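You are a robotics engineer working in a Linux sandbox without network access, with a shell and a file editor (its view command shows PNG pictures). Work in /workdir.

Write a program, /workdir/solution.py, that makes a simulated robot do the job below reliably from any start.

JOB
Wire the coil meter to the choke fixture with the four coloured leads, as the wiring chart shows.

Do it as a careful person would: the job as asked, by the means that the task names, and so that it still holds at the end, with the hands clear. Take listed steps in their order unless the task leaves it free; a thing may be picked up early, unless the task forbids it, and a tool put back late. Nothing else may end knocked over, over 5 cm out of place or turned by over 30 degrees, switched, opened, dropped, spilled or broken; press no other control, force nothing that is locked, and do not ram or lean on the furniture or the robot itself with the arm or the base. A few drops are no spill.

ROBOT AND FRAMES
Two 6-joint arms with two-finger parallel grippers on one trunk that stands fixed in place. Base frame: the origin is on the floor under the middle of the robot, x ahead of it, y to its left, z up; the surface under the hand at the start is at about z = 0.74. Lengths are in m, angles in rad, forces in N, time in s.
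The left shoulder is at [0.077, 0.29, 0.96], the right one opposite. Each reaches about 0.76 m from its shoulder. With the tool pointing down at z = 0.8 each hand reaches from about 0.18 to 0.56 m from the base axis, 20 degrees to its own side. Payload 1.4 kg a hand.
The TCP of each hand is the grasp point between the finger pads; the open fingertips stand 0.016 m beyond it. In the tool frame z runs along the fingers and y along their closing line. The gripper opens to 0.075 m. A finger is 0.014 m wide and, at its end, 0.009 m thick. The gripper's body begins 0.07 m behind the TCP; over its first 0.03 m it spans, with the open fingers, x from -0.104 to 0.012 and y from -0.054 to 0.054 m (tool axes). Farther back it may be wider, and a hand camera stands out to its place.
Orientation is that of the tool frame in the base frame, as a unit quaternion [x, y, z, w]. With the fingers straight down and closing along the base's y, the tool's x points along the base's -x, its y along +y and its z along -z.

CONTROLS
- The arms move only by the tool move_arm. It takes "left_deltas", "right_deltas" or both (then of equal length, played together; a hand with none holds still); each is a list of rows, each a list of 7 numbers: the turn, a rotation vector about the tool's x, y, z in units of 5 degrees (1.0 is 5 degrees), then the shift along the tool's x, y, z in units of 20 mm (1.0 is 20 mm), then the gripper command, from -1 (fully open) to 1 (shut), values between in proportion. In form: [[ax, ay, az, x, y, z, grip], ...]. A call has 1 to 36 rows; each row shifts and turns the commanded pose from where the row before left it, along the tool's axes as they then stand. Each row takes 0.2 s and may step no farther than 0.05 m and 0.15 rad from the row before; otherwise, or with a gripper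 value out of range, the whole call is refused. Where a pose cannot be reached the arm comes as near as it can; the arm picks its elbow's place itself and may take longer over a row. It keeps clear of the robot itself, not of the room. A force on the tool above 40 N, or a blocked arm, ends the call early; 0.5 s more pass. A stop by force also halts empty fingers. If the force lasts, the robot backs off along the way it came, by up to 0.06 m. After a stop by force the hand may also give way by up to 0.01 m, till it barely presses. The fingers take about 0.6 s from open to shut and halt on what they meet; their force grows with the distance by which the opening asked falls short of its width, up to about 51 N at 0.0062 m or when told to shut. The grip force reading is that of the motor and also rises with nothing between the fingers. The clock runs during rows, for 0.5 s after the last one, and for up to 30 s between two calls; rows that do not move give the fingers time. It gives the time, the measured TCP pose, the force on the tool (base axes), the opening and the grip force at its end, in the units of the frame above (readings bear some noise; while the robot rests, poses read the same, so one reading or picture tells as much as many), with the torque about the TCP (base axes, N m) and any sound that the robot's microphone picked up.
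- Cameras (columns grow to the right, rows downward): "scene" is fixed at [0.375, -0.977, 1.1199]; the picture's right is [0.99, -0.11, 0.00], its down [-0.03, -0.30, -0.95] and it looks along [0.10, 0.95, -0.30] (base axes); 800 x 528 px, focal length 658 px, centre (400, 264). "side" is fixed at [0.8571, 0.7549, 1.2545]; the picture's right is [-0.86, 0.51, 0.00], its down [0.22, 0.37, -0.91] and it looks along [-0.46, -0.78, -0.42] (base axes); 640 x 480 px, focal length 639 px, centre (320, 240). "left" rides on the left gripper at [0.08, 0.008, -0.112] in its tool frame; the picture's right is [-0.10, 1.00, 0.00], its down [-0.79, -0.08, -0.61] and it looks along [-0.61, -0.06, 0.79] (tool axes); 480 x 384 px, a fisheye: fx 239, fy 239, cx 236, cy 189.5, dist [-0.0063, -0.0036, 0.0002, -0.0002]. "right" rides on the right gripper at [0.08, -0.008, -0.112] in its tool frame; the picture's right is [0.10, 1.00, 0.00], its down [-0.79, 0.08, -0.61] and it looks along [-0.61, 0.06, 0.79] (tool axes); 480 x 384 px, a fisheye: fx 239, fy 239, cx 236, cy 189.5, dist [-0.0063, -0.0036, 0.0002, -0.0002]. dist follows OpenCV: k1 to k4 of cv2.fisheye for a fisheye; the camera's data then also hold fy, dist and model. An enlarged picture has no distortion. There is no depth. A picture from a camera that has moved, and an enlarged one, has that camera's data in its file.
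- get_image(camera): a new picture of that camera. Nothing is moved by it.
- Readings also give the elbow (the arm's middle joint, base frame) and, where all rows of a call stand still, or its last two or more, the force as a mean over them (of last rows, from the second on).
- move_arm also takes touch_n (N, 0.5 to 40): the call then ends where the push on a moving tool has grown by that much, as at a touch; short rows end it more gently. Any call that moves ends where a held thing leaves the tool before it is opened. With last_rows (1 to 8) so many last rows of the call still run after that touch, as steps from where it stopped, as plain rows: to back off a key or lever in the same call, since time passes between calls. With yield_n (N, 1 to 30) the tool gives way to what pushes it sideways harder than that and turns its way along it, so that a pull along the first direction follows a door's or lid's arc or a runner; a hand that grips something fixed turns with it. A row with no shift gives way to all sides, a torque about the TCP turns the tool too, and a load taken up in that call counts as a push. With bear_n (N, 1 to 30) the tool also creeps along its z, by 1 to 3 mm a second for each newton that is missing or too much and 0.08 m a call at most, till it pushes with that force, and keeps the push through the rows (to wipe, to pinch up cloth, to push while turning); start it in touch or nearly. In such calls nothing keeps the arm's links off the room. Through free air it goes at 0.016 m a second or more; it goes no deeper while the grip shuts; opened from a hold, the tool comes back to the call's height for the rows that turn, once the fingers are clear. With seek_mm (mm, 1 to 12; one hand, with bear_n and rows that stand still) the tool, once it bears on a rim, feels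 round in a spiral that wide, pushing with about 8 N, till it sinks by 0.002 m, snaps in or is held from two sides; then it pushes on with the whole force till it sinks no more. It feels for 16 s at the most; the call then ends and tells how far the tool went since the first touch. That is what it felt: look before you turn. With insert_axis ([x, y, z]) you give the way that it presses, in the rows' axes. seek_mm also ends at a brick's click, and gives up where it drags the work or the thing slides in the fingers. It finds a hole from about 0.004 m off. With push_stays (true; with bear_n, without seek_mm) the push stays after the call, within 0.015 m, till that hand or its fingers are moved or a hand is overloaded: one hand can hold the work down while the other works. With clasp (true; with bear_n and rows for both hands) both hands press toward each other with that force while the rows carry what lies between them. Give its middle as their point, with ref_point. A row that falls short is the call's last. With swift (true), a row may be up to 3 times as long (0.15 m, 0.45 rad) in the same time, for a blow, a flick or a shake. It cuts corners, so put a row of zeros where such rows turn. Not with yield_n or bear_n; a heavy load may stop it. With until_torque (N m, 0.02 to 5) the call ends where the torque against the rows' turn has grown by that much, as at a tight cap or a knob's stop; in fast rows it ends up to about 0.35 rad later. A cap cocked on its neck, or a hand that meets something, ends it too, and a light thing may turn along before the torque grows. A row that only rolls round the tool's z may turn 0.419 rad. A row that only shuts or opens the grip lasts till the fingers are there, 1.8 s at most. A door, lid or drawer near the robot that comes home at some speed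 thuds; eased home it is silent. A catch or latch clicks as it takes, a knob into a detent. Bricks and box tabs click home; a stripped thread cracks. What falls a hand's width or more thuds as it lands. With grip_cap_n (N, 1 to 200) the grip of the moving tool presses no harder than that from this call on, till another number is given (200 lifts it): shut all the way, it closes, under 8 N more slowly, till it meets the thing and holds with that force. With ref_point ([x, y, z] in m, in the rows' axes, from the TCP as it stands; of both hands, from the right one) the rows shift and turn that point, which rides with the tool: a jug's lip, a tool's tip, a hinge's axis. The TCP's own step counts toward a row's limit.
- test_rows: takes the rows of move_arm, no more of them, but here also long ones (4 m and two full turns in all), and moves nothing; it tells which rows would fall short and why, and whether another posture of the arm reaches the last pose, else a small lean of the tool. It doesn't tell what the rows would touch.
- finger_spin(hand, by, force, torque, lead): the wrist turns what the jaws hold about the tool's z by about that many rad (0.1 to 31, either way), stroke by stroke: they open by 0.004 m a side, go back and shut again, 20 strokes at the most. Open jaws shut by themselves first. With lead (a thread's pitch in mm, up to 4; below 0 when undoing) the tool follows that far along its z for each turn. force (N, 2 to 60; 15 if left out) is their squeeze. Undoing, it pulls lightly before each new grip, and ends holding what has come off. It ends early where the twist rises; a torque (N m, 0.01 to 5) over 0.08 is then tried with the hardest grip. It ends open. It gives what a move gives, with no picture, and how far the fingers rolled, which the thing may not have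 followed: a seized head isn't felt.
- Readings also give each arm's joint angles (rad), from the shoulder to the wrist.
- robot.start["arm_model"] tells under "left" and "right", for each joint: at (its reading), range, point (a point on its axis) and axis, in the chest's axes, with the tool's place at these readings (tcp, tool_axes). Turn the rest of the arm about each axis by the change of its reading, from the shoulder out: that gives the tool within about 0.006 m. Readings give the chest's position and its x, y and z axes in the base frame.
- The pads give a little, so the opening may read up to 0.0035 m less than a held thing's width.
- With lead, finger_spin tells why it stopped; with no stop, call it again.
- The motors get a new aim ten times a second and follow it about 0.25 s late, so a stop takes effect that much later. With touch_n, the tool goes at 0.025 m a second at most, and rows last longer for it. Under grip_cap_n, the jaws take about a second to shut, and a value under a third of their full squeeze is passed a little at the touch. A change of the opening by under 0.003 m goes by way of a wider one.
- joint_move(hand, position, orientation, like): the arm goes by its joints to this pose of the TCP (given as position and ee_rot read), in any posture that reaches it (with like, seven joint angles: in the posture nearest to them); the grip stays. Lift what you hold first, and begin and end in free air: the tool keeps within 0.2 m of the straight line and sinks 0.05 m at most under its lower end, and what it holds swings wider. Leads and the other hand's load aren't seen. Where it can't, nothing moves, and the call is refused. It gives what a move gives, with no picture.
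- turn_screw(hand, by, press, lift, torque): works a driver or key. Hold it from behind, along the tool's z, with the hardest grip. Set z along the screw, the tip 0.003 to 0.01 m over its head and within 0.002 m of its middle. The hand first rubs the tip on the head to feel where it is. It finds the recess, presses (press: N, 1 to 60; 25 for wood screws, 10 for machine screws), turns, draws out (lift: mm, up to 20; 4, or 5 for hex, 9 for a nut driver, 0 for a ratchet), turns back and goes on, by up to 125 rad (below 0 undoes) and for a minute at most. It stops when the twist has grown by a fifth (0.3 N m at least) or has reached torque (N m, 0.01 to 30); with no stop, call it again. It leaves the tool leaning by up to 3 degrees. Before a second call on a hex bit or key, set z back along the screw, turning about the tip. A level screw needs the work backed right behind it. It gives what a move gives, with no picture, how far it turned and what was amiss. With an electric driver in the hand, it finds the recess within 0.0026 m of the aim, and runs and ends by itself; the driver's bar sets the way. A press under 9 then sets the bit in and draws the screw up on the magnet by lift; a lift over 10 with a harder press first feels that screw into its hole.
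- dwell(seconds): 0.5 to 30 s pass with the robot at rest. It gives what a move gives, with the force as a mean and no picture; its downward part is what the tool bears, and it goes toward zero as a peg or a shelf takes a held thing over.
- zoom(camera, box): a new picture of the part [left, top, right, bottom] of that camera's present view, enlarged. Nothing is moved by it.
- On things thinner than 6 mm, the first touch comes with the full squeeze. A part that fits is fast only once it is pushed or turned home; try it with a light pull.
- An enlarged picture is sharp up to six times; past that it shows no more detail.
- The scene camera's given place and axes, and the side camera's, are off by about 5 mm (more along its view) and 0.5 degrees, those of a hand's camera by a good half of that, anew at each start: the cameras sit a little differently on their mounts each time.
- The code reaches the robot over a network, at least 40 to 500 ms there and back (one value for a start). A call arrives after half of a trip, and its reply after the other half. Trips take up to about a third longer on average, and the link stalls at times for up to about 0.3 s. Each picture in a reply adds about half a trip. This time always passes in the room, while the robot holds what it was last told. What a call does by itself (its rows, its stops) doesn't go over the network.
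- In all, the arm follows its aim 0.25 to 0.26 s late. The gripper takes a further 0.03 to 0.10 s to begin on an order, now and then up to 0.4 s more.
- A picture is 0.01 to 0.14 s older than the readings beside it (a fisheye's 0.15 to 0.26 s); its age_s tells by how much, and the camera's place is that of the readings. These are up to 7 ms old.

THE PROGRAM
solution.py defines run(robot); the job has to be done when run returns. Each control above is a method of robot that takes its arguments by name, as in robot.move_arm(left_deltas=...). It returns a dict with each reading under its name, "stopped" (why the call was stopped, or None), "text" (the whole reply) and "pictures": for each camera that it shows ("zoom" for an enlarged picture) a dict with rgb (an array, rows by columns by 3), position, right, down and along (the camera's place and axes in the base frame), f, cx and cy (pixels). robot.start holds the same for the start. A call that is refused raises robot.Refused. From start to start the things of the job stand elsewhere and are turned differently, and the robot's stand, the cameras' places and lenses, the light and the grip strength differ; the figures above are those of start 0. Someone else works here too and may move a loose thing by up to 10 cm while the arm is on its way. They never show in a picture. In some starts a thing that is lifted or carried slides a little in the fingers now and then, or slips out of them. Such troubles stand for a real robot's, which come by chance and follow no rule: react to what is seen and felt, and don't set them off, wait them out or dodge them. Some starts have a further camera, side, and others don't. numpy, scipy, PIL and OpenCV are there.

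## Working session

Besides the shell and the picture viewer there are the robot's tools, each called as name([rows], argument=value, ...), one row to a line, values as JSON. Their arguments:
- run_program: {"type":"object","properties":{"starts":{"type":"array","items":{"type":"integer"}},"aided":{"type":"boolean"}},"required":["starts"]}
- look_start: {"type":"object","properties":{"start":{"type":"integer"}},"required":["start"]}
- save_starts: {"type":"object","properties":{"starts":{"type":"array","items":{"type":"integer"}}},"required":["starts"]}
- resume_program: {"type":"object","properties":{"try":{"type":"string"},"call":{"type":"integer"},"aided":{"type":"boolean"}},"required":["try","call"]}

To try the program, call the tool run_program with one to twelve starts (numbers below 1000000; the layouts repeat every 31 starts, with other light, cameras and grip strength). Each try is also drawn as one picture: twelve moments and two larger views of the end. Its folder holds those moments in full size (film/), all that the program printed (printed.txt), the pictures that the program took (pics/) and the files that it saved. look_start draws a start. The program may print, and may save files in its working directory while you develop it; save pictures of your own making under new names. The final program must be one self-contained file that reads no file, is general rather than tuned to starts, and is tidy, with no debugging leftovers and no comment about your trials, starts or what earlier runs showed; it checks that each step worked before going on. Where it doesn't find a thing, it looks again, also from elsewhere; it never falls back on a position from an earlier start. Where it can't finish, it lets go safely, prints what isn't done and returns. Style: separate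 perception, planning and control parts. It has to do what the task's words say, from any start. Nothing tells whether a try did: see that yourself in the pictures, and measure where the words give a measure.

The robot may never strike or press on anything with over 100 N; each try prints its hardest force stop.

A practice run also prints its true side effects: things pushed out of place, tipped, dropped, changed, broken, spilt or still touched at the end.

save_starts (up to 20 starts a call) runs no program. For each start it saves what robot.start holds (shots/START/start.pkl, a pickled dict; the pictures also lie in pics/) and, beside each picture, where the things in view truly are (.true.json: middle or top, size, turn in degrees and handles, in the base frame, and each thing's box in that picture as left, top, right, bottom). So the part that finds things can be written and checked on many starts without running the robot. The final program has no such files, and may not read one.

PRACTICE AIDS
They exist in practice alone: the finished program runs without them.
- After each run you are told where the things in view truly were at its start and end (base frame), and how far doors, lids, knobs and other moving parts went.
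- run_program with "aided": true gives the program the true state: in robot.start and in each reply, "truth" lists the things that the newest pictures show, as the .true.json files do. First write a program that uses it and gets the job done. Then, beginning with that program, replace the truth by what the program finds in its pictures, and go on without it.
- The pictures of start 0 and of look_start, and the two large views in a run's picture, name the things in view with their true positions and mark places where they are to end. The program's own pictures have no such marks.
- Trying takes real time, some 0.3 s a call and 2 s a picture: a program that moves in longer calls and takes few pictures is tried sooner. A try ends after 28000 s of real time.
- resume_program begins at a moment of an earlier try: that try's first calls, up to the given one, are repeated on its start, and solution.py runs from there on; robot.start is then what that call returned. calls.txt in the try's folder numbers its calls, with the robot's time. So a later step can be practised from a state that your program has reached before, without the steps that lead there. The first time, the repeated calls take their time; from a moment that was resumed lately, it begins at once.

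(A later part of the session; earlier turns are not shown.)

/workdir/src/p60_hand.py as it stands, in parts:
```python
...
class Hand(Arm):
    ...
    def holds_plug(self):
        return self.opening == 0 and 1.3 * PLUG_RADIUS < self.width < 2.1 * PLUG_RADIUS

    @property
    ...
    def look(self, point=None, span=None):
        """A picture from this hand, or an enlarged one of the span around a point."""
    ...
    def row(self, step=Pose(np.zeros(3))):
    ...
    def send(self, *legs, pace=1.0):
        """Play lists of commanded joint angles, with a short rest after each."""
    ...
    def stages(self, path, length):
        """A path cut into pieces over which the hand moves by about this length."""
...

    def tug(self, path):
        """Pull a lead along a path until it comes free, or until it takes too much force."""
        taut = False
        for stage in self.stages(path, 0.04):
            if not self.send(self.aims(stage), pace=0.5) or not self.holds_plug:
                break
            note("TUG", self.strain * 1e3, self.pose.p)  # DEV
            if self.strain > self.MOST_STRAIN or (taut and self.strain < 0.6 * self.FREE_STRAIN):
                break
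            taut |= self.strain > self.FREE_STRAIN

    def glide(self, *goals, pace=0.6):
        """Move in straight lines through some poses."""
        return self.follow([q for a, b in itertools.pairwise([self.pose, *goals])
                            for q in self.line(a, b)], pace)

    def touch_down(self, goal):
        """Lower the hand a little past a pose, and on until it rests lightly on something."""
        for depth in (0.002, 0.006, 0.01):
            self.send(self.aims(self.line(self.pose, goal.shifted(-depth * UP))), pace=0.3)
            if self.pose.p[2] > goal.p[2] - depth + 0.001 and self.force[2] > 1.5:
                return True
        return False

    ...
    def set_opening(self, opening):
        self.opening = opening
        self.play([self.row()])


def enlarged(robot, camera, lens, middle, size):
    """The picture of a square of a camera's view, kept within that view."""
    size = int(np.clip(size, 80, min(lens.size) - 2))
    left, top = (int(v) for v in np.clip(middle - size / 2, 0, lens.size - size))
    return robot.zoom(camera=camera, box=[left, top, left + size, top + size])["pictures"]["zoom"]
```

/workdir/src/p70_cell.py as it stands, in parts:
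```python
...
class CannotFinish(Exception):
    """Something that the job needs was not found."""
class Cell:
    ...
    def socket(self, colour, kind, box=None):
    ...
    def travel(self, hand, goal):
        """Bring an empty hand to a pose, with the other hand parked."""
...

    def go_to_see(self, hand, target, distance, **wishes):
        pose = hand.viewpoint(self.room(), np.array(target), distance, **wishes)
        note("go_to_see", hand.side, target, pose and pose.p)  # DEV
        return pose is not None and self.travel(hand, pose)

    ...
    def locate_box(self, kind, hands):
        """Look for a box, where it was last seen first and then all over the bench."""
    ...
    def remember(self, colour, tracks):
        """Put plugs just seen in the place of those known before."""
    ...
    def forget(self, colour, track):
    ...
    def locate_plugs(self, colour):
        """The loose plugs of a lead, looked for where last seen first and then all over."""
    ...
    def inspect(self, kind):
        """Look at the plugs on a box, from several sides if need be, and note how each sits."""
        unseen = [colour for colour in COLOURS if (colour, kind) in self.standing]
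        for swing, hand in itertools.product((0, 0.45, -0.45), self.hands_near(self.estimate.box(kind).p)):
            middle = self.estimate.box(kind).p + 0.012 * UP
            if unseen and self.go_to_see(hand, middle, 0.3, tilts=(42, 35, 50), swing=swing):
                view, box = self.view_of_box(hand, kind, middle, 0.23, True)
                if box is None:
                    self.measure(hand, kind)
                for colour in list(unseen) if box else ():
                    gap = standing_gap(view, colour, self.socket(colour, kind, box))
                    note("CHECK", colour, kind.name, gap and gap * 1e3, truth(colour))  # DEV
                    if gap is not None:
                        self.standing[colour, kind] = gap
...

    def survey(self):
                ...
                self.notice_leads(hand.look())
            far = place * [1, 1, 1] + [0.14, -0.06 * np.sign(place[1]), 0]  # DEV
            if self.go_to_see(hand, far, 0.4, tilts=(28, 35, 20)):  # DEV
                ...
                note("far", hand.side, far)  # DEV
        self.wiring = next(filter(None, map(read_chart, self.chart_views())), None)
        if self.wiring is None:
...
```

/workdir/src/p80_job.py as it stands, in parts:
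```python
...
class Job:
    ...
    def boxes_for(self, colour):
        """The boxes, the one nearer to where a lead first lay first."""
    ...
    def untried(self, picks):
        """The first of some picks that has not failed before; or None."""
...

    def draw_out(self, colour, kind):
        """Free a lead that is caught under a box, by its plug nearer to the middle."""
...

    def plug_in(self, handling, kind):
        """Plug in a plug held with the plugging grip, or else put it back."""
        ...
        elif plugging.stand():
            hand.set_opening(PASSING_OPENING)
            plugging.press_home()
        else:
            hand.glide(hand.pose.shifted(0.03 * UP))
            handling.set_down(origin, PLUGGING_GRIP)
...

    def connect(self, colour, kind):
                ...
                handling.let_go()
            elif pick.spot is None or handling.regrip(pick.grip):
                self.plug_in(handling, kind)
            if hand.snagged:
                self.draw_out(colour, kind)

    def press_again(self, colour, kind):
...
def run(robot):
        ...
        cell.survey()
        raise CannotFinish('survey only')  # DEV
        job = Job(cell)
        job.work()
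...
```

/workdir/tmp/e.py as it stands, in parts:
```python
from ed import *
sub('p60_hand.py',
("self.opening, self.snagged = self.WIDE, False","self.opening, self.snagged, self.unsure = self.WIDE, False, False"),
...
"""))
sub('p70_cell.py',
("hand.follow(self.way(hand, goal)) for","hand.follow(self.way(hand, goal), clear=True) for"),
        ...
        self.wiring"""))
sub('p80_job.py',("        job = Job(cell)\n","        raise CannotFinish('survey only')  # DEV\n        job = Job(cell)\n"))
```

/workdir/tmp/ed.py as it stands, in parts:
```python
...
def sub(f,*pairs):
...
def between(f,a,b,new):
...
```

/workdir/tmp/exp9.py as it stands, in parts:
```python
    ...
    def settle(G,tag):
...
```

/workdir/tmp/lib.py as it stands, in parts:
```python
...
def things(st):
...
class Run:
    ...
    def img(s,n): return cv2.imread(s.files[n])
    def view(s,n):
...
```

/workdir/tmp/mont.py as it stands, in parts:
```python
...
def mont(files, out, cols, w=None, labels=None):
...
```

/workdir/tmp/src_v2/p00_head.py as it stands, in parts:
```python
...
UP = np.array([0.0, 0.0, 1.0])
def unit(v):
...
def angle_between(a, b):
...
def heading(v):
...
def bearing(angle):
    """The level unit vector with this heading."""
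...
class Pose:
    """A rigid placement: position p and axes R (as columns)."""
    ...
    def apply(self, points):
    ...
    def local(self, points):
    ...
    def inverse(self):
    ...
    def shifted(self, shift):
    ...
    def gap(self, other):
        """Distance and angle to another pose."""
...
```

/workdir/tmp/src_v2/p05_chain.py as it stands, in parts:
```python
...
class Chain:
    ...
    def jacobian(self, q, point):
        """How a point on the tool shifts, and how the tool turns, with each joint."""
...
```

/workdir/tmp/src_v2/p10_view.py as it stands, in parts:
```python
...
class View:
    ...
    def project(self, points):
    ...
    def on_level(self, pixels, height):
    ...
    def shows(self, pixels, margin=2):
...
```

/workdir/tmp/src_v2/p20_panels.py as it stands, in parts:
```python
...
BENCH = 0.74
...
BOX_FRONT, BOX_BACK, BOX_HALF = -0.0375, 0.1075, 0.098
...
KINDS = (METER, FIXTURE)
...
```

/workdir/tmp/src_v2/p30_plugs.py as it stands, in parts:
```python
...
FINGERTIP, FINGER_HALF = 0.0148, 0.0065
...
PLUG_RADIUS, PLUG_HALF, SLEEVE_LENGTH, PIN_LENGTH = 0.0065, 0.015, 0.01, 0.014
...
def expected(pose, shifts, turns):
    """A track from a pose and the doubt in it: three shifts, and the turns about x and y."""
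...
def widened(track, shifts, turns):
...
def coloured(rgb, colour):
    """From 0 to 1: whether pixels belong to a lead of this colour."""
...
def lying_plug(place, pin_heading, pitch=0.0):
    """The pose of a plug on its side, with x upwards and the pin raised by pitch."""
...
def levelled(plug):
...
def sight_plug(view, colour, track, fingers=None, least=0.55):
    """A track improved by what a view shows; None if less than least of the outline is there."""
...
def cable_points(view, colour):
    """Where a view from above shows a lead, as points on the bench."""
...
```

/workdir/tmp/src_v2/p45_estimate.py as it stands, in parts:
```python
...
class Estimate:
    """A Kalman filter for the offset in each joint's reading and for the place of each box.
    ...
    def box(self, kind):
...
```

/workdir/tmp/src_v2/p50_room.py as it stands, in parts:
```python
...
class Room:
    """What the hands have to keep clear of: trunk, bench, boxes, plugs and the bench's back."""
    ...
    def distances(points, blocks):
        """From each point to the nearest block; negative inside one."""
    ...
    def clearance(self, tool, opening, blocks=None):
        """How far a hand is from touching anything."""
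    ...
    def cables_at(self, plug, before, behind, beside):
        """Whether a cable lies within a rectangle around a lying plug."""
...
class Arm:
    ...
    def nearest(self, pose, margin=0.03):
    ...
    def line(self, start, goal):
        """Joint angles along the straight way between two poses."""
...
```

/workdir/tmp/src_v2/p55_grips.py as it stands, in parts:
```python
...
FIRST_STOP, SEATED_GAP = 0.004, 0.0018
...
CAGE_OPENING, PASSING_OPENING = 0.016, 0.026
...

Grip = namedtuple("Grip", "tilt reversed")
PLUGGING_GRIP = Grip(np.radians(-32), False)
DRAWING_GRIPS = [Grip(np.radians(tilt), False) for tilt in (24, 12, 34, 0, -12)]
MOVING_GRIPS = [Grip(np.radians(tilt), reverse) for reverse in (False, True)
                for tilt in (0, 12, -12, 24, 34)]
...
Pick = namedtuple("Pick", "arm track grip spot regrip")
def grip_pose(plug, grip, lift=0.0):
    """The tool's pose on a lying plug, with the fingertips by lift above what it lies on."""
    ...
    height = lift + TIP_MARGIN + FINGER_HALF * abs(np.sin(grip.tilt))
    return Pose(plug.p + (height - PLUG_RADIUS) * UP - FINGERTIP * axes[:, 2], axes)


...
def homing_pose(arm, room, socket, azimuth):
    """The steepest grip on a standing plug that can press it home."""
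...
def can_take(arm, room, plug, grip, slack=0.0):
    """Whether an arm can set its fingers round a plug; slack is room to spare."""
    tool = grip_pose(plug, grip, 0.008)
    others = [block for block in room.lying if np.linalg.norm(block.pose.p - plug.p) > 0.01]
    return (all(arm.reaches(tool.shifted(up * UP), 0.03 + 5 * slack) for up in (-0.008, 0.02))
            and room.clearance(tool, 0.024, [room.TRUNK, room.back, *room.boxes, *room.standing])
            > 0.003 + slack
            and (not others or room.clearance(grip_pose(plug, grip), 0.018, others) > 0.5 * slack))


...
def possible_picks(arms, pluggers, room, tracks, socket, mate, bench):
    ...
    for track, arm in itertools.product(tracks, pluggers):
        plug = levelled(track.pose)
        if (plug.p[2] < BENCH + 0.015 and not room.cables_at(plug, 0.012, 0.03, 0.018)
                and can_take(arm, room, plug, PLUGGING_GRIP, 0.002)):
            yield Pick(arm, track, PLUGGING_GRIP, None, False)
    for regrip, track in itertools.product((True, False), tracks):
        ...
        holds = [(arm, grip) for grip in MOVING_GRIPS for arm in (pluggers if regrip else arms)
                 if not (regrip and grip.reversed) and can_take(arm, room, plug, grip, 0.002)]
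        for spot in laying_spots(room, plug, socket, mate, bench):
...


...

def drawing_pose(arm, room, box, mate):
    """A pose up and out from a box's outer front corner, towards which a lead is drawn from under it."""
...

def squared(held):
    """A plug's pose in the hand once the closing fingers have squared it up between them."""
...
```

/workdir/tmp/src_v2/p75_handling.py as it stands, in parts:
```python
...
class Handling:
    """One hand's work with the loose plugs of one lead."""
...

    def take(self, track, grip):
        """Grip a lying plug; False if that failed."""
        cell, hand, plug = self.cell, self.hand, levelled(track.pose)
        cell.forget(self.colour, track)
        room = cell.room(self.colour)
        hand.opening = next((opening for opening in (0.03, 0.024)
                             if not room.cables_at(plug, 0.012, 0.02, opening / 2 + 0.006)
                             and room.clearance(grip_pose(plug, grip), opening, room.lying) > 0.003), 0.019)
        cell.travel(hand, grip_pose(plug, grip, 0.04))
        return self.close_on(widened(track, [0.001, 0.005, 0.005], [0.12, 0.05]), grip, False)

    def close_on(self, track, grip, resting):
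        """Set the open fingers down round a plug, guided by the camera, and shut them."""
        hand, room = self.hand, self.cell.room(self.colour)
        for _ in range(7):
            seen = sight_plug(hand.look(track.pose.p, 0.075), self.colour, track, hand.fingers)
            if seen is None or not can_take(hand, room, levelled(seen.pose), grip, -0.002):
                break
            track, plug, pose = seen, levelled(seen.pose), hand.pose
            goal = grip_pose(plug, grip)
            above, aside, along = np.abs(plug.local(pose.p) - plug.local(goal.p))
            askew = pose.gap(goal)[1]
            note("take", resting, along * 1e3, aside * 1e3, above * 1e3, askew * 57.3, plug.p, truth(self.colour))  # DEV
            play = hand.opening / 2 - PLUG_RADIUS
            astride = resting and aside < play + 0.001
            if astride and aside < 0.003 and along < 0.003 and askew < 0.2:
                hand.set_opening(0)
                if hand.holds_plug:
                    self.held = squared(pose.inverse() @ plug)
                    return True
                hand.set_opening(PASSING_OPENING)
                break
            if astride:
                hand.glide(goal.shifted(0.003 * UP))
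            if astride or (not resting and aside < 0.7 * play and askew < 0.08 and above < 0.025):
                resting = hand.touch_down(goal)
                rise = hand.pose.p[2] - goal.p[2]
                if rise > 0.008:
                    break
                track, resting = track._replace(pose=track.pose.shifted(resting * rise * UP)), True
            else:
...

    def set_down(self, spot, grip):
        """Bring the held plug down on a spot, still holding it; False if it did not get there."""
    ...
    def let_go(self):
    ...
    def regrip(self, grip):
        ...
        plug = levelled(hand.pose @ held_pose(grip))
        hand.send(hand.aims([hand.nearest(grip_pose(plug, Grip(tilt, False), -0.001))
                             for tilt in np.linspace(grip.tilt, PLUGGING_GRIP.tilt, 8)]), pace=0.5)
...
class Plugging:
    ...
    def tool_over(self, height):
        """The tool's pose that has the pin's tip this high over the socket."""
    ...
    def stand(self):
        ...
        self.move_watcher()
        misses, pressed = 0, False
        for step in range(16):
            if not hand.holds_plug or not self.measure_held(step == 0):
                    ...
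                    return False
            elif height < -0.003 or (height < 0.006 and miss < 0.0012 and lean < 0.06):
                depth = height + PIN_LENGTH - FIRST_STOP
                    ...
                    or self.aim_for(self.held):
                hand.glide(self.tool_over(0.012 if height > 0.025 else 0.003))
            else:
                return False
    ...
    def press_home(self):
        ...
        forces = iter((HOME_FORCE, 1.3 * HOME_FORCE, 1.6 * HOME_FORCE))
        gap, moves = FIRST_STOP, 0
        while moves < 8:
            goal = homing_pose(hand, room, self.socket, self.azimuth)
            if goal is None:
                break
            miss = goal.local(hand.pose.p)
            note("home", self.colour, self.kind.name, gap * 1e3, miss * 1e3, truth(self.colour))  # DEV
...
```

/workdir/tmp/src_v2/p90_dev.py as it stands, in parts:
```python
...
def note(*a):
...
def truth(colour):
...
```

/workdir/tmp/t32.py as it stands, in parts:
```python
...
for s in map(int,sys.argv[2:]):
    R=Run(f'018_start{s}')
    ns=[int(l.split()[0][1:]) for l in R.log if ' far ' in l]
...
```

View /workdir/tmp/a.png

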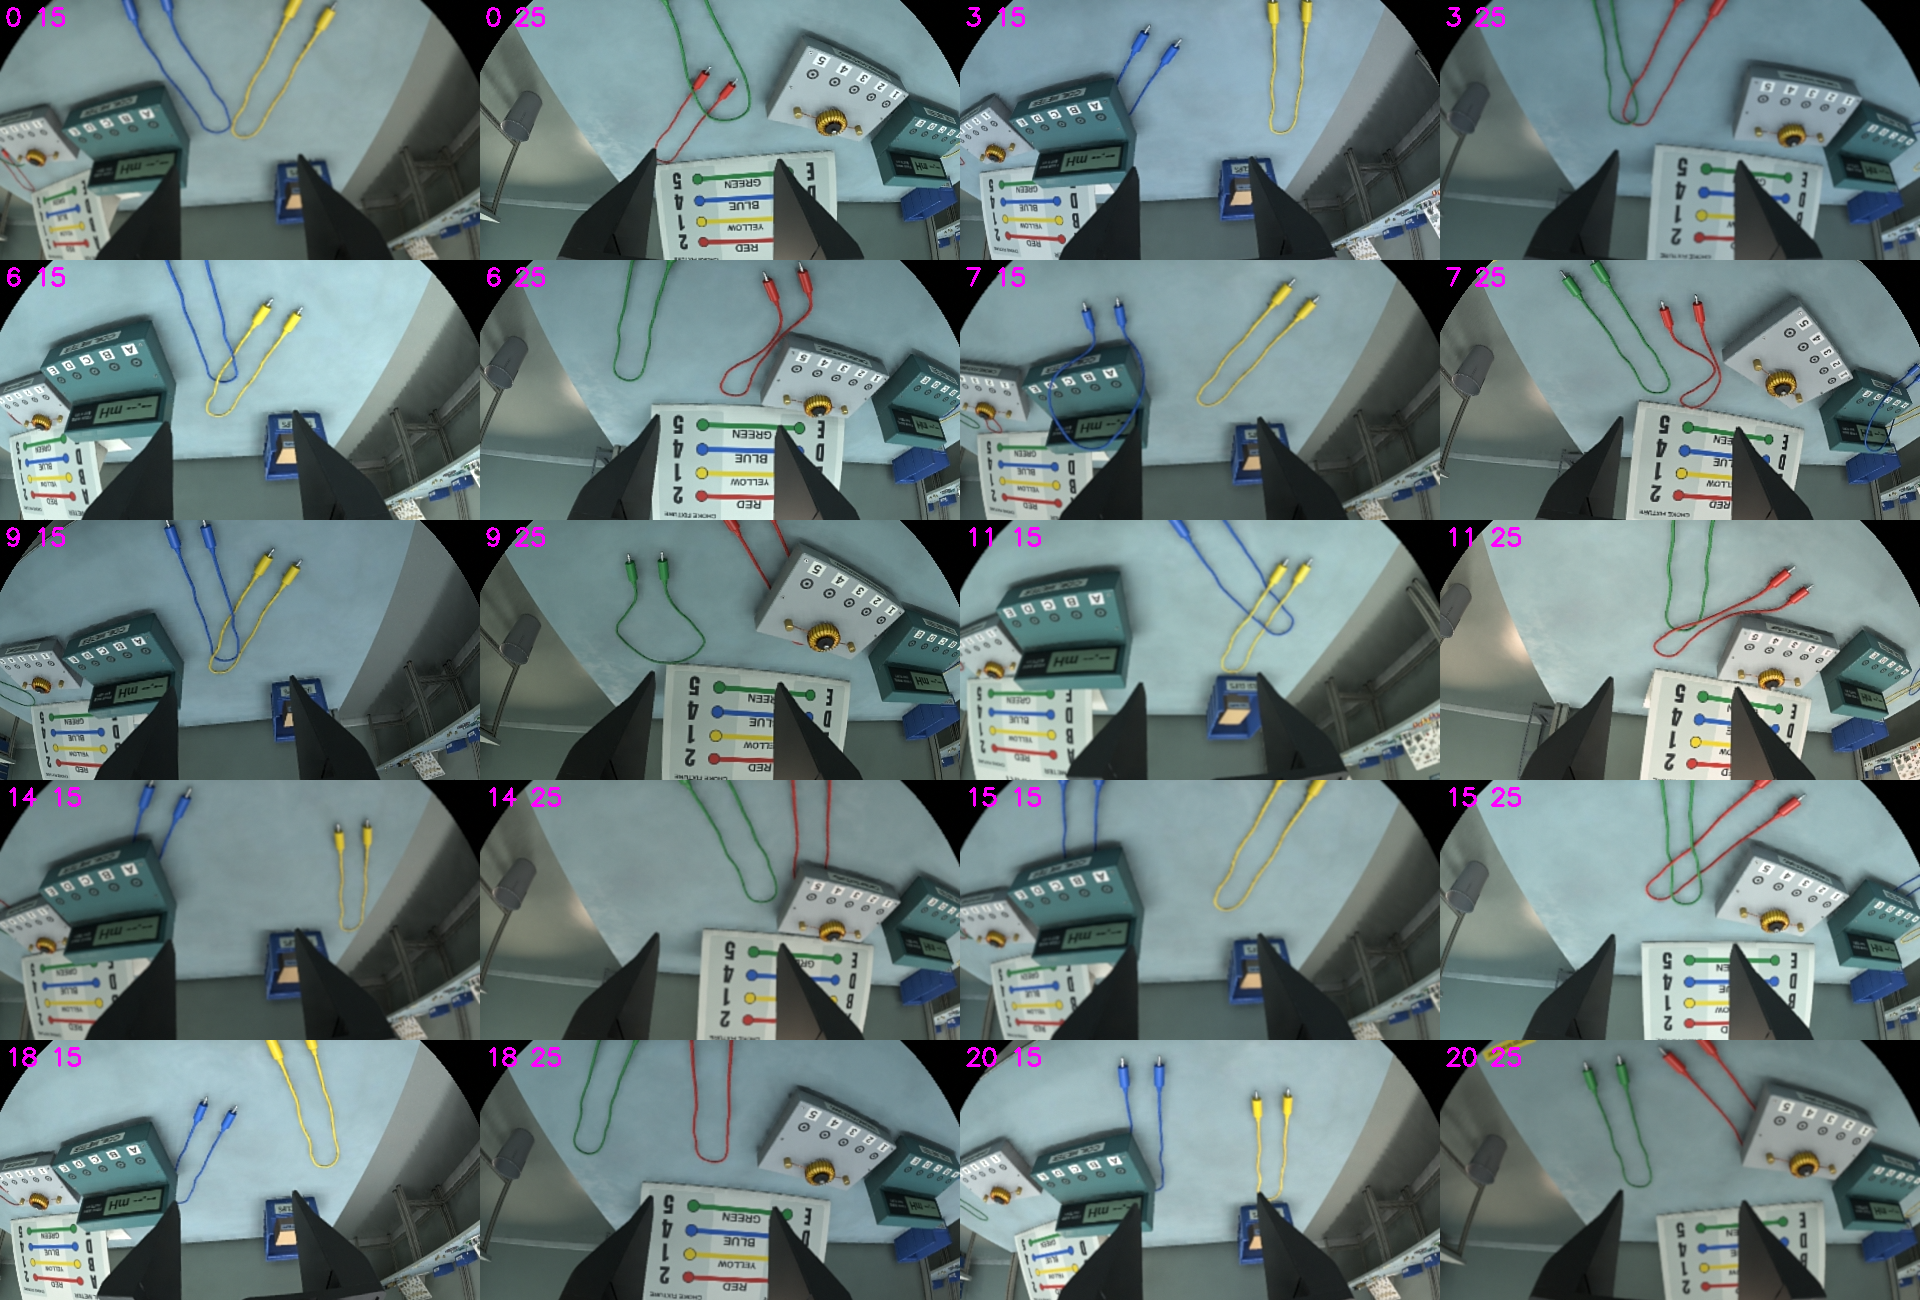

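```bash
cd /workdir/src; cat ../tmp/ed.py; cat > ../tmp/e40.py <<'E'
import sys; sys.path.insert(0,'/workdir/tmp')
from ed import *
sub('p80_job.py',("        raise CannotFinish('survey only')  # DEV\n",""))
between('p70_cell.py',"            far = place * [1, 1, 1]","        self.wiring = next(","")
sub('p55_grips.py',
('''Grip = namedtuple("Grip", "tilt reversed")
PLUGGING_GRIP = Grip(np.radians(-32), False)
DRAWING_GRIPS = [Grip(np.radians(tilt), False) for tilt in (24, 12, 34, 0, -12)]
''','''# aside is how far the middle of the fingers is beside the plug, to take in a second one.
Grip = namedtuple("Grip", "tilt reversed aside", defaults=(False, 0.0))
PLUGGING_GRIP = Grip(np.radians(-32))
'''),
('''    return Pose(plug.p + (height - PLUG_RADIUS) * UP - FINGERTIP * axes[:, 2], axes)
''','''    return Pose(plug.apply([height - PLUG_RADIUS, grip.aside, 0]) - FINGERTIP * axes[:, 2], axes)
'''),
('''    tool = grip_pose(plug, grip, 0.008)
    others''','''    tool, more = grip_pose(plug, grip, 0.008), 2 * abs(grip.aside)
    others'''),
('''room.clearance(tool, 0.024, [room.TRUNK''','''room.clearance(tool, 0.024 + more, [room.TRUNK'''),
('''room.clearance(grip_pose(plug, grip), 0.018, others) > 0.5 * slack))
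''','''room.clearance(grip_pose(plug, grip), 0.018 + more, others) > 0.5 * slack))


def taking_pose(arm, room, track, grip, slack, most_skew=0.3):
    """A plug's pose, turned as little as lets an arm take it (the fingers square it up); or None."""
    skews = sorted(0.07 * np.arange(-7, 8), key=abs)
    poses = (lying_plug(track.pose.p, heading(track.pose.R[:, 2]) + skew)
             for skew in skews if abs(skew) <= most_skew)
    return next((plug for plug in poses if can_take(arm, room, plug, grip, slack)), None)
'''),
('''        plug = levelled(track.pose)
        if (plug.p[2] < BENCH + 0.015 and not room.cables_at(plug, 0.012, 0.03, 0.018)
                and can_take(arm, room, plug, PLUGGING_GRIP, 0.002)):
''','''        plug = taking_pose(arm, room, track, PLUGGING_GRIP, 0.003)
        if plug and plug.p[2] < BENCH + 0.015 and not room.cables_at(plug, 0.012, 0.03, 0.018):
'''),
('''if not (regrip and grip.reversed) and can_take(arm, room, plug, grip, 0.002)]''',
 '''if not (regrip and grip.reversed) and taking_pose(arm, room, track, grip, 0.002)]'''))
between('p55_grips.py','def drawing_pose(','def squared(','''def drawing_spot(arm, room, box, grip, bench):
    """A place out from a box's outer front corner, so far that a doubled lead is clear of it."""
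    side = np.sign(arm.chain.points[0, 1])
    corner = box.apply([BOX_FRONT, side * BOX_HALF, BENCH + PLUG_RADIUS - box.p[2]])
    for length, turn, askew in itertools.product((0.3, 0.27, 0.24), np.radians([110, 100, 120, 90, 80]),
                                                 np.radians([20, 40, 0])):
        spot = lying_plug(corner + length * bearing(side * turn), side * (turn + askew))
        if (spot.p[0] > bench.front + 0.04 and bench.right < spot.p[1] < bench.left
                and can_take(arm, room, spot, grip, 0.01)):
            return spot
    return None


def drawing_picks(arm, room, tracks, box, bench):
    """Ways to draw a lead out from under a box: by both plugs at once, or else by one."""
    holds = [(track, 0.0) for track in tracks]
    for track, other in itertools.combinations(tracks, 2):
        _, aside, along = levelled(track.pose).local(other.pose.p)
        if abs(aside) < 0.054 and abs(along) < 0.02:
            holds.insert(0, (track, aside / 2))
    for (track, aside), tilt in itertools.product(holds, np.radians([12, 24, 0, 34, -12])):
        grip = Grip(tilt, False, aside)
        spot = taking_pose(arm, room, track, grip, 0.001) and drawing_spot(arm, room, box, grip, bench)
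        if spot:
            yield Pick(arm, track, grip, spot, False)


''')
sub('p60_hand.py',
('''        return self.opening == 0 and 1.3 * PLUG_RADIUS < self.width < 2.1 * PLUG_RADIUS
''','''        return self.opening == 0 and self.width > 1.3 * PLUG_RADIUS
'''),
('''    def touch_down(self, goal):''','''    def settle(self, goal):
        """Move to a pose just below, with each joint coming to rest from its usual side."""
        q = self.nearest(goal)
        sense = np.where(self.chain.jacobian(q, goal.p)[2] < 0.01, 1, -1)
        aims = self.aims([*self.line(self.pose, self.chain.pose(q - 0.008 * sense)), q])
        if self.send(aims[:-1], aims[-1:], pace=0.6) and self.strain < self.FREE_STRAIN:
            self.sag = self.sag + self.lag

    def touch_down(self, goal):'''),
('''        self.play([self.row()])
''','''        self.play([self.row()])

    def shut(self):
        """Stop bearing on what the fingers rest on, and close them."""
        rows = self.rows([self.reading + self.sag], 1)
        self.aim, self.opening = self.reading + self.sag, 0
        if not self.play(rows + [self.row()]):
            self.set_opening(0)
'''))
between('p60_hand.py','    def tug(','    def glide(','''    def tug(self, path):
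        """Pull a lead along a path, unless that takes too much force."""
        for stage in self.stages(path, 0.05):
            if not self.send(self.aims(stage), pace=0.5) or not self.holds_plug:
                break
            note("TUG", self.strain * 1e3, self.pose.p)  # DEV
            if self.strain > self.MOST_STRAIN:
                break

''')
between('p75_handling.py','    def take(','    def set_down(','''    def take(self, track, grip):
        """Grip a lying plug; False if that failed."""
        cell, hand = self.cell, self.hand
        cell.forget(self.colour, track)
        room, more = cell.room(self.colour), 2 * abs(grip.aside)
        plug = taking_pose(hand, room, track, grip, 0.001) or levelled(track.pose)
        hand.opening = more + next((
            opening for opening in (0.03, 0.024)
            if opening + more <= hand.WIDE and not room.cables_at(plug, 0.012, 0.02, opening / 2 + 0.006)
            and room.clearance(grip_pose(plug, grip), opening + more, room.lying + room.boxes) > 0.003), 0.019)
        cell.travel(hand, grip_pose(plug, grip, 0.04))
        return self.close_on(widened(track, [0.001, 0.005, 0.005], [0.12, 0.05]), grip, False)

    def close_on(self, track, grip, resting):
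        """Set the open fingers down round a plug, guided by the camera, and shut them."""
        hand, room = self.hand, self.cell.room(self.colour)
        play = hand.opening / 2 - PLUG_RADIUS - abs(grip.aside)
        for _ in range(7):
            seen = sight_plug(hand.look(track.pose.p, 0.075), self.colour, track, hand.fingers)
            plug = seen and taking_pose(hand, room, seen, grip, -0.002, 0.5)
            if plug is None:
                break
            track, pose, goal = seen, hand.pose, grip_pose(plug, grip)
            above, aside, along = np.abs(plug.local(pose.p) - plug.local(goal.p))
            askew = pose.gap(goal)[1]
            note("take", resting, along * 1e3, aside * 1e3, above * 1e3, askew * 57.3, plug.p, angle_between(plug.R[:, 2], track.pose.R[:, 2]) * 57.3, truth(self.colour))  # DEV
            astride = resting and aside < play + 0.001
            if astride and aside < 0.003 and along < 0.003 and askew < 0.3:
                opening = hand.opening
                hand.shut()
                if hand.holds_plug and (grip.aside or hand.width < 2.1 * PLUG_RADIUS):
                    self.held = squared(pose.inverse() @ levelled(track.pose))
                    return True
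                hand.set_opening(max(opening, PASSING_OPENING))
                break
            if astride:
                hand.glide(goal.shifted(0.003 * UP))
            if astride or (not resting and aside < 0.7 * play and askew < 0.1 and above < 0.025):
                resting = hand.touch_down(goal)
                rise = hand.pose.p[2] - goal.p[2]
                if rise > 0.008:
                    break
                track, resting = track._replace(pose=track.pose.shifted(resting * rise * UP)), True
            else:
                resting = False
                hand.glide(goal.shifted(0.016 * UP))
            track = widened(track, [0.0003, 0.002, 0.003], [0.08, 0.05])
        self.cell.remember(self.colour, [track])
        hand.glide(hand.pose.shifted(0.03 * UP))
        return False

    def draw(self, spot, grip):
        """Pull what is held low over the bench to a spot and a little past it, and lay it there."""
        hand, tool = self.hand, grip_pose(spot, grip)
        lifted = hand.pose.shifted(0.015 * UP)
        past = tool.shifted(0.025 * UP + 0.04 * unit(tool.p - hand.pose.p))
        hand.tug(hand.line(hand.pose, lifted) + hand.line(lifted, past))
        if hand.holds_plug:
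            hand.glide(tool.shifted(0.008 * UP))
            hand.touch_down(tool)

''')
sub('p75_handling.py',
('''        hand.set_opening(PASSING_OPENING)
        hand.glide(hand.pose.shifted(0.03 * UP))

    def regrip''','''        hand.set_opening(hand.width + PASSING_OPENING - 2 * PLUG_RADIUS + 0.002)
        hand.glide(hand.pose.shifted(0.03 * UP))

    def regrip'''),
("Grip(tilt, False), -0.001","Grip(tilt), -0.001"),
('''        if box is None:
            return False
        fingers''','''        if box is None:
            if by_labels or side_view is None:
                return False
            box, self.socket = self.cell.estimate.box(self.kind), self.cell.socket(self.colour, self.kind)
        fingers'''),
('''        misses, pressed = 0, False
''','''        misses, pressed, tolerance = 0, False, 0.001
'''),
("miss < 0.0012 and lean < 0.06","miss < tolerance and lean < 0.06"),
('''                hand.glide(self.tool_over(0.012 if height > 0.025 else 0.003))
''','''                hand.settle(self.tool_over(0.012 if height > 0.025 else 0.003))
                tolerance = min(tolerance + 0.00015, 0.002)
'''),
('''        gap, moves = FIRST_STOP, 0
        while moves < 8:
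            goal = homing_pose(hand, room, self.socket, self.azimuth)
            if goal is None:
                break
''','''        gap, moves = FIRST_STOP, 0
        grip = homing_pose(hand, room, self.socket, self.azimuth)
        grip = grip and grip.shifted(-self.socket)
        while grip and moves < 8:
            goal = grip.shifted(self.socket)
'''))
between('p80_job.py','    def draw_out(','    def plug_in(','''    def draw_out(self, colour):
        """Free a lead that is caught under a box."""
        cell, culprit = self.cell, self.boxes_for(colour)[0]
        hand = cell.hands[0 if self.homes[colour] > self.middle else 1]
        tracks = sorted(cell.locate_plugs(colour), key=lambda track: -abs(track.pose.p[1] - self.middle))
        pick = self.untried(drawing_picks(hand, cell.room(colour), tracks, cell.estimate.box(culprit), cell.bench))
        note("DRAW", colour, pick and (pick.track.pose.p, pick.grip, pick.spot.p))  # DEV
        if pick is None:
            return
        handling = Handling(cell, hand, colour)
        if not handling.take(pick.track, pick.grip):
            self.failed.append(pick)
            return
        handling.draw(pick.spot, pick.grip)
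        handling.let_go()
        cell.locate_box(culprit, [hand])

''')
sub('p80_job.py',("self.draw_out(colour, kind)","self.draw_out(colour)"),
('''            elif pick.spot is None or handling.regrip(pick.grip):
                self.plug_in(handling, kind)
''','''            elif pick.spot is None or handling.regrip(pick.grip):
                self.plug_in(handling, kind)
            else:
                self.failed.append(pick._replace(track=expected(pick.spot, [0] * 3, [0, 0])))
'''))
E
python ../tmp/e40.py; cat ../tmp/t17.py; grep -n "cable_points\|self.cables" *.py
```

```text
import os
os.chdir('/workdir/src')
def sub(f,*pairs):
    s=open(f).read()
    for a,b in pairs:
        assert a in s,(f,a); s=s.replace(a,b)
    open(f,'w').write(s)
def between(f,a,b,new):
    s=open(f).read(); i=s.index(a); j=s.index(b,i) if b else len(s); open(f,'w').write(s[:i]+new+s[j:])
from lib import *
W={'red':(0,1),'yellow':(1,0),'blue':(3,3),'green':(4,4)}
D4=float(sys.argv[1]) if len(sys.argv)>1 else -0.08
nrel=0
for st in range(31):
    d=start(st); T=things(st); chest=Pose(d['chest position'],nearest_rotation(np.array(d['chest axes']).T)); E=Estimate(); E.state[[3,9]]=D4
    arms=[Arm(s,Chain(d['arm_model'][s],chest),E) for s in ('left','right')]
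    boxes={k:true_box(T,k) for k in KINDS}; m=boxes[METER].p; bench=Bench(m[0]-.215,m[1]-.55,m[1]+.4)
    L={c:[] for c in COLOURS}
    for t in T:
        if 'plug' in t['name']:
            h=np.radians(t['yaw']-90); p=np.array(t['centre'])+-0.003*bearing(h); p[2]=BENCH+PLUG_RADIUS; L[t['name'].split()[0]].append(lying_plug(p,h))
    standing=[]; s=f'{st:2d} '; t0=time.time(); tm=0
    for c in ('green','red','yellow','blue'):
        mate=None
        for k in (KINDS if c in('yellow','blue') else KINDS[::-1]):
            sock=boxes[k].apply(socket_place(W[c][KINDS.index(k)]))
            room=Room(boxes,standing,[p for v in L.values() for p in v]); t=time.time()
            az=[plugging_azimuth(a,room,boxes[k],sock) for a in arms]
            pk=next(possible_picks(arms,[a for a,z in zip(arms,az) if z is not None],room,[Track(p,0,0) for p in L[c]],sock,mate,bench),None); tm=max(tm,time.time()-t)
            s+=f'|{c[0]}{k.name[0]} '+''.join('-' if a is None else '+' for a in az)
            if pk is None: s+=' NONE '
            else:
                s+=' '+pk.arm.side[0].upper()+('!' if pk.spot and not pk.regrip else '')+'w%d'%len(list(arms[1-arms.index(pk.arm)].watching_poses(room,sock,az[arms.index(pk.arm)] or 0)))
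                if pk.spot: nrel+=1; s+=f'{np.degrees(pk.grip.tilt):.0f}>{np.linalg.norm(pk.spot.p-pk.track.pose.p)*100:.0f},{np.degrees(wrap(heading(pk.spot.R[:,2])-heading(pk.track.pose.R[:,2]))):.0f}'
                L[c].remove(pk.track.pose)
            standing.append(upright_plug(sock,0,0)); mate=sock
    print(s,f'{tm:.1f}s')
print(nrel)
p30_plugs.py:247:def cable_points(view, colour):
p50_room.py:46:        self.cables = np.reshape(cables, (-1, 3))
p50_room.py:81:        _, y, z = plug.local(self.cables).T
p70_cell.py:21:        self.cables = {colour: np.zeros((0, 3)) for colour in COLOURS}
p70_cell.py:37:                    np.vstack([points for other, points in self.cables.items() if other != colour]))
p70_cell.py:168:            old = self.cables[colour]
p70_cell.py:169:            self.cables[colour] = np.vstack([old[~view.shows(view.project(old))], cable_points(view, colour)])
```

```bash
cd /workdir/tmp; cat > t33.py <<'E'
from lib import *
from scipy.cluster.hierarchy import fclusterdata
def linked(points, seeds):
    near = points[np.linalg.norm(points - seeds[0], axis=1) < 0.4]
    labels = fclusterdata(np.vstack([seeds, near]), 0.02, "distance")
    return near[np.isin(labels[len(seeds):], labels[:len(seeds)])]
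def pieces(view,a,b):
    masks=[np.uint8(coloured(view.rgb,c)>0.5) for c in (a,b)]
    out=[]
    for m,o in (masks,masks[::-1]):
        n,lab,st,_=cv2.connectedComponentsWithStats(m)
        near=cv2.dilate(o,np.ones((7,7)))>0
        out.append(sum(st[k,4]>12 for k in np.unique(lab[near]) if k))
    return out
T=[]
for s in (0,1,3,4,6,7,9,11,14,15,18,20):
    R=Run(f'018_start{s}'); ks=sorted(R.files); TT=things(s)
    ns=[int(l.split()[0][1:]) for l in R.log if ' far ' in l]
    line=f'{s} '
    for n,cols in zip(ns,(('blue','yellow'),('red','green'))):
        i=ks.index(n); E=Estimate(); E.state=R.rec[n]['state']; room=Room({k:E.box(k) for k in KINDS})
        near,far,z=[R.view(k) for k in ks[i-2:i+1]]
        P={}
        for c in cols:
            old=cable_points(near,c); pts=np.vstack([old[~far.shows(far.project(old))],cable_points(far,c)])
            seeds=np.array([t['centre'] for t in TT if t['name']==c+' plug'])
            if not len(seeds): seeds=pts[:1]
            t=time.time(); P[c]=linked(pts,seeds)
            line+=f'{c} {len(P[c])}/{len(pts)} d={room.distances(P[c],room.boxes).min()*1e3:.0f} | '
        d=np.linalg.norm(P[cols[0]][:,None]-P[cols[1]],axis=2)
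        line+=f'gap {d.min()*1e3:.0f} {pieces(z,*cols)} || '
        if d.min()<0.008:
            m=P[cols[0]][d.min(axis=1)<0.008].mean(axis=0); px=z.project(m)
            T.append(cv2.resize(cv2.getRectSubPix(R.img(n),(200,200),tuple(map(float,px))),(400,400),interpolation=cv2.INTER_CUBIC)); cv2.putText(T[-1],f'{s} {cols} {[int(x) for x in pieces(z,*cols)]}',(5,25),0,.6,(255,0,255),2)
    print(line.replace('np.int64',''))
mont(T,'a.png',5)
E
python t33.py
```

```text
0 blue 238/1341 d=11 | yellow 350/583 d=84 | gap 13 [(1), (1)] || red 213/516 d=62 | green 294/568 d=29 | gap 0 [(4), (1)] || 
1 blue 137/1385 d=9 | yellow 281/606 d=154 | gap 100 [(1), (1)] || red 289/433 d=27 | green 307/651 d=175 | gap 84 [0, 0] || 
3 blue 174/1847 d=1 | yellow 283/633 d=228 | gap 121 [0, 0] || red 231/411 d=84 | green 133/360 d=181 | gap 30 [(2), (2)] || 
4 blue 278/1614 d=3 | yellow 359/649 d=117 | gap 8 [(1), (1)] || red 215/507 d=3 | green 216/582 d=133 | gap 116 [0, 0] || 
6 blue 299/1798 d=50 | yellow 291/597 d=71 | gap 0 [(2), (2)] || red 293/647 d=2 | green 282/646 d=181 | gap 105 [0, 0] || 
7 blue 566/2028 d=0 | yellow 335/720 d=95 | gap 100 [0, 0] || red 285/557 d=15 | green 292/602 d=103 | gap 32 [0, 0] || 
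9 blue 294/1910 d=63 | yellow 280/609 d=50 | gap 0 [(2), (2)] || red 170/490 d=5 | green 267/669 d=99 | gap 88 [(1), (0)] || 
11 blue 217/2032 d=93 | yellow 240/692 d=179 | gap 4 [(4), (2)] || red 333/558 d=4 | green 309/627 d=60 | gap 4 [(1), (3)] || 
14 blue 136/1529 d=0 | yellow 175/548 d=247 | gap 194 [0, 0] || red 242/400 d=0 | green 266/569 d=19 | gap 28 [0, 0] || 
15 blue 188/1558 d=2 | yellow 370/685 d=131 | gap 182 [0, 0] || red 322/492 d=14 | green 273/578 d=36 | gap 0 [(4), (2)] || 
18 blue 209/1625 d=3 | yellow 327/630 d=195 | gap 85 [0, 0] || red 269/660 d=51 | green 222/555 d=203 | gap 36 [0, 0] || 
20 blue 185/1399 d=3 | yellow 229/486 d=188 | gap 119 [0, 0] || red 209/329 d=6 | green 163/402 d=169 | gap 46 [0, 0] || 
```

View /workdir/tmp/a.png

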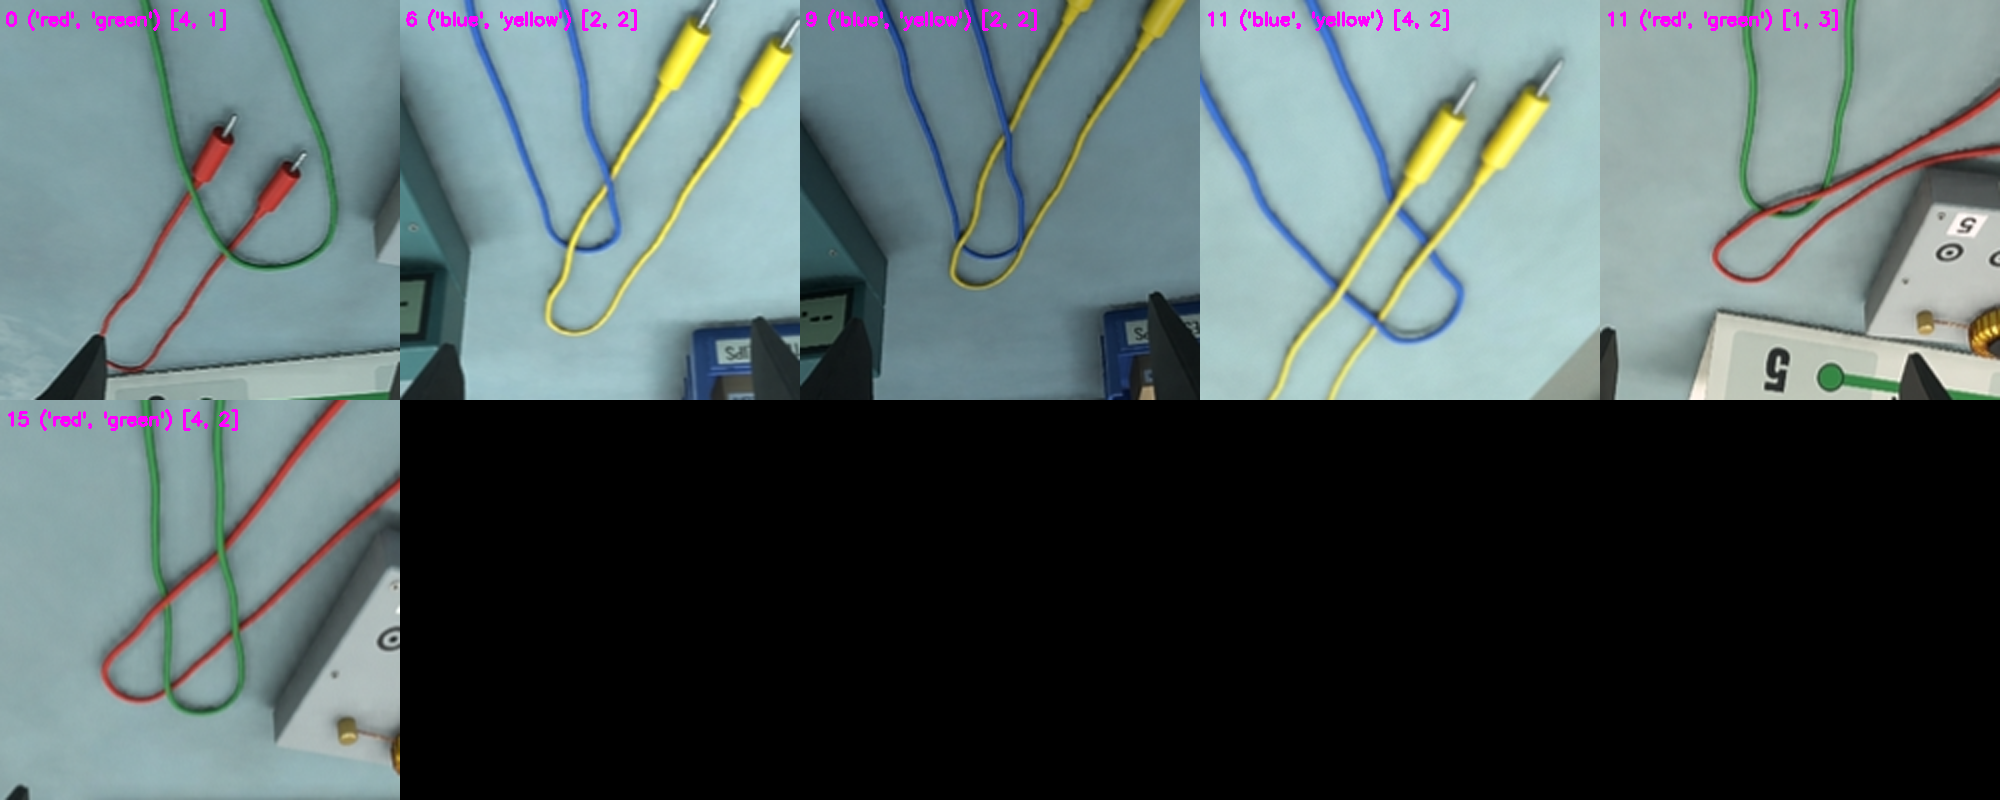

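```bash
cd /workdir/tmp; cat > t33.py <<'E'
from lib import *
from scipy.cluster.hierarchy import fclusterdata
def cable_points(view, colour,th):
    mask = coloured(view.rgb, colour) > th
    points = view.on_level(np.argwhere(mask)[:, ::-1], BENCH)
    return 0.004 * np.unique(np.round(points / 0.004), axis=0)
def strands(points, seeds):
    near = points[np.linalg.norm(points - seeds[0], axis=1) < 0.36]
    labels = fclusterdata(np.vstack([seeds, near]), 0.013, "distance")
    return [near[labels[len(seeds):]==k] for k in set(labels[:len(seeds)])]
for s in (0,1,3,4,6,7,9,11,14,15,18,20):
  R=Run(f'018_start{s}'); ks=sorted(R.files); TT=things(s)
  ns=[int(l.split()[0][1:]) for l in R.log if ' far ' in l]
  for th in (0.8,0.4):
    line=f'{s} {th} '
    for n,cols in zip(ns,(('blue','yellow'),('red','green'))):
        i=ks.index(n); E=Estimate(); E.state=R.rec[n]['state']; room=Room({k:E.box(k) for k in KINDS})
        near,far,z=[R.view(k) for k in ks[i-2:i+1]]
        for c in cols:
            old=cable_points(near,c,th); pts=np.vstack([old[~far.shows(far.project(old))],cable_points(far,c,th)])
            seeds=np.array([t['centre'][:2]+[BENCH] for t in TT if t['name']==c+' plug'])
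            if not len(seeds): continue
            S=strands(pts,seeds)
            line+=f'{c} '+' '.join(f'{len(p)}:{room.distances(p,room.boxes).min()*1e3:.0f}' for p in S if len(p))+' | '
    print(line)
E
python t33.py
```

```text
0 0.8 blue 118:11 120:59 | yellow 350:84 | red 107:106 61:62 | green 294:29 | 
0 0.4 blue 346:11 | yellow 392:84 | red 117:106 63:62 | green 341:29 | 
1 0.8 blue 67:9 70:33 | yellow 146:154 104:217 | red 289:27 | green 307:175 | 
1 0.4 blue 80:5 137:18 | yellow 168:152 171:202 | red 328:27 | green 354:171 | 
3 0.8 blue 100:1 74:1 | yellow 146:274 137:228 | red 124:127 103:84 | green 129:181 | 
3 0.4 blue 119:1 82:1 | yellow 324:228 | red 144:127 138:84 | green 197:173 | 
4 0.8 blue 140:3 138:36 | yellow 359:117 | red 102:3 113:6 | green 114:133 102:184 | 
4 0.4 blue 343:3 | yellow 384:113 | red 110:3 122:6 | green 314:133 | 
6 0.8 blue 299:50 | yellow 137:121 73:111 | red 293:2 | green 282:181 | 
6 0.4 blue 351:50 | yellow 323:70 | red 322:2 | green 321:181 | 
7 0.8 blue 244:0 252:0 | yellow 164:132 171:95 | red 285:15 | green 292:103 | 
7 0.4 blue 287:0 275:0 | yellow 381:95 | red 326:15 | green 342:103 | 
9 0.8 blue 136:63 158:63 | yellow 118:115 75:123 | red 72:7 98:5 | green 123:188 144:99 | 
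9 0.4 blue 182:63 148:59 | yellow 315:50 | red 77:7 102:5 | green 338:99 | 
11 0.8 blue 109:93 101:144 | yellow 126:179 92:233 | red 333:4 | green 155:104 142:60 | 
11 0.4 blue 133:93 116:144 | yellow 228:179 102:233 | red 370:3 | green 155:57 181:67 | 
14 0.8 blue 72:0 64:0 | yellow 70:247 81:291 | red 117:4 125:0 | green 133:19 133:59 | 
14 0.4 blue 83:0 72:0 | yellow 168:291 171:247 | red 130:4 139:0 | green 331:19 | 
15 0.8 blue 92:3 96:2 | yellow 370:131 | red 185:60 115:14 | green 273:36 | 
15 0.4 blue 108:0 110:2 | yellow 414:128 | red 220:60 128:14 | green 320:36 | 
18 0.8 blue 120:33 89:3 | yellow 327:195 | red 269:51 | green 114:203 98:247 | 
18 0.4 blue 107:0 165:31 | yellow 350:195 | red 307:51 | green 304:203 | 
20 0.8 blue 73:3 110:23 | yellow 82:235 119:188 | red 102:6 107:11 | green 82:169 81:218 | 
20 0.4 blue 150:17 80:3 | yellow 191:232 168:188 | red 108:6 121:11 | green 139:165 145:214 | 
```

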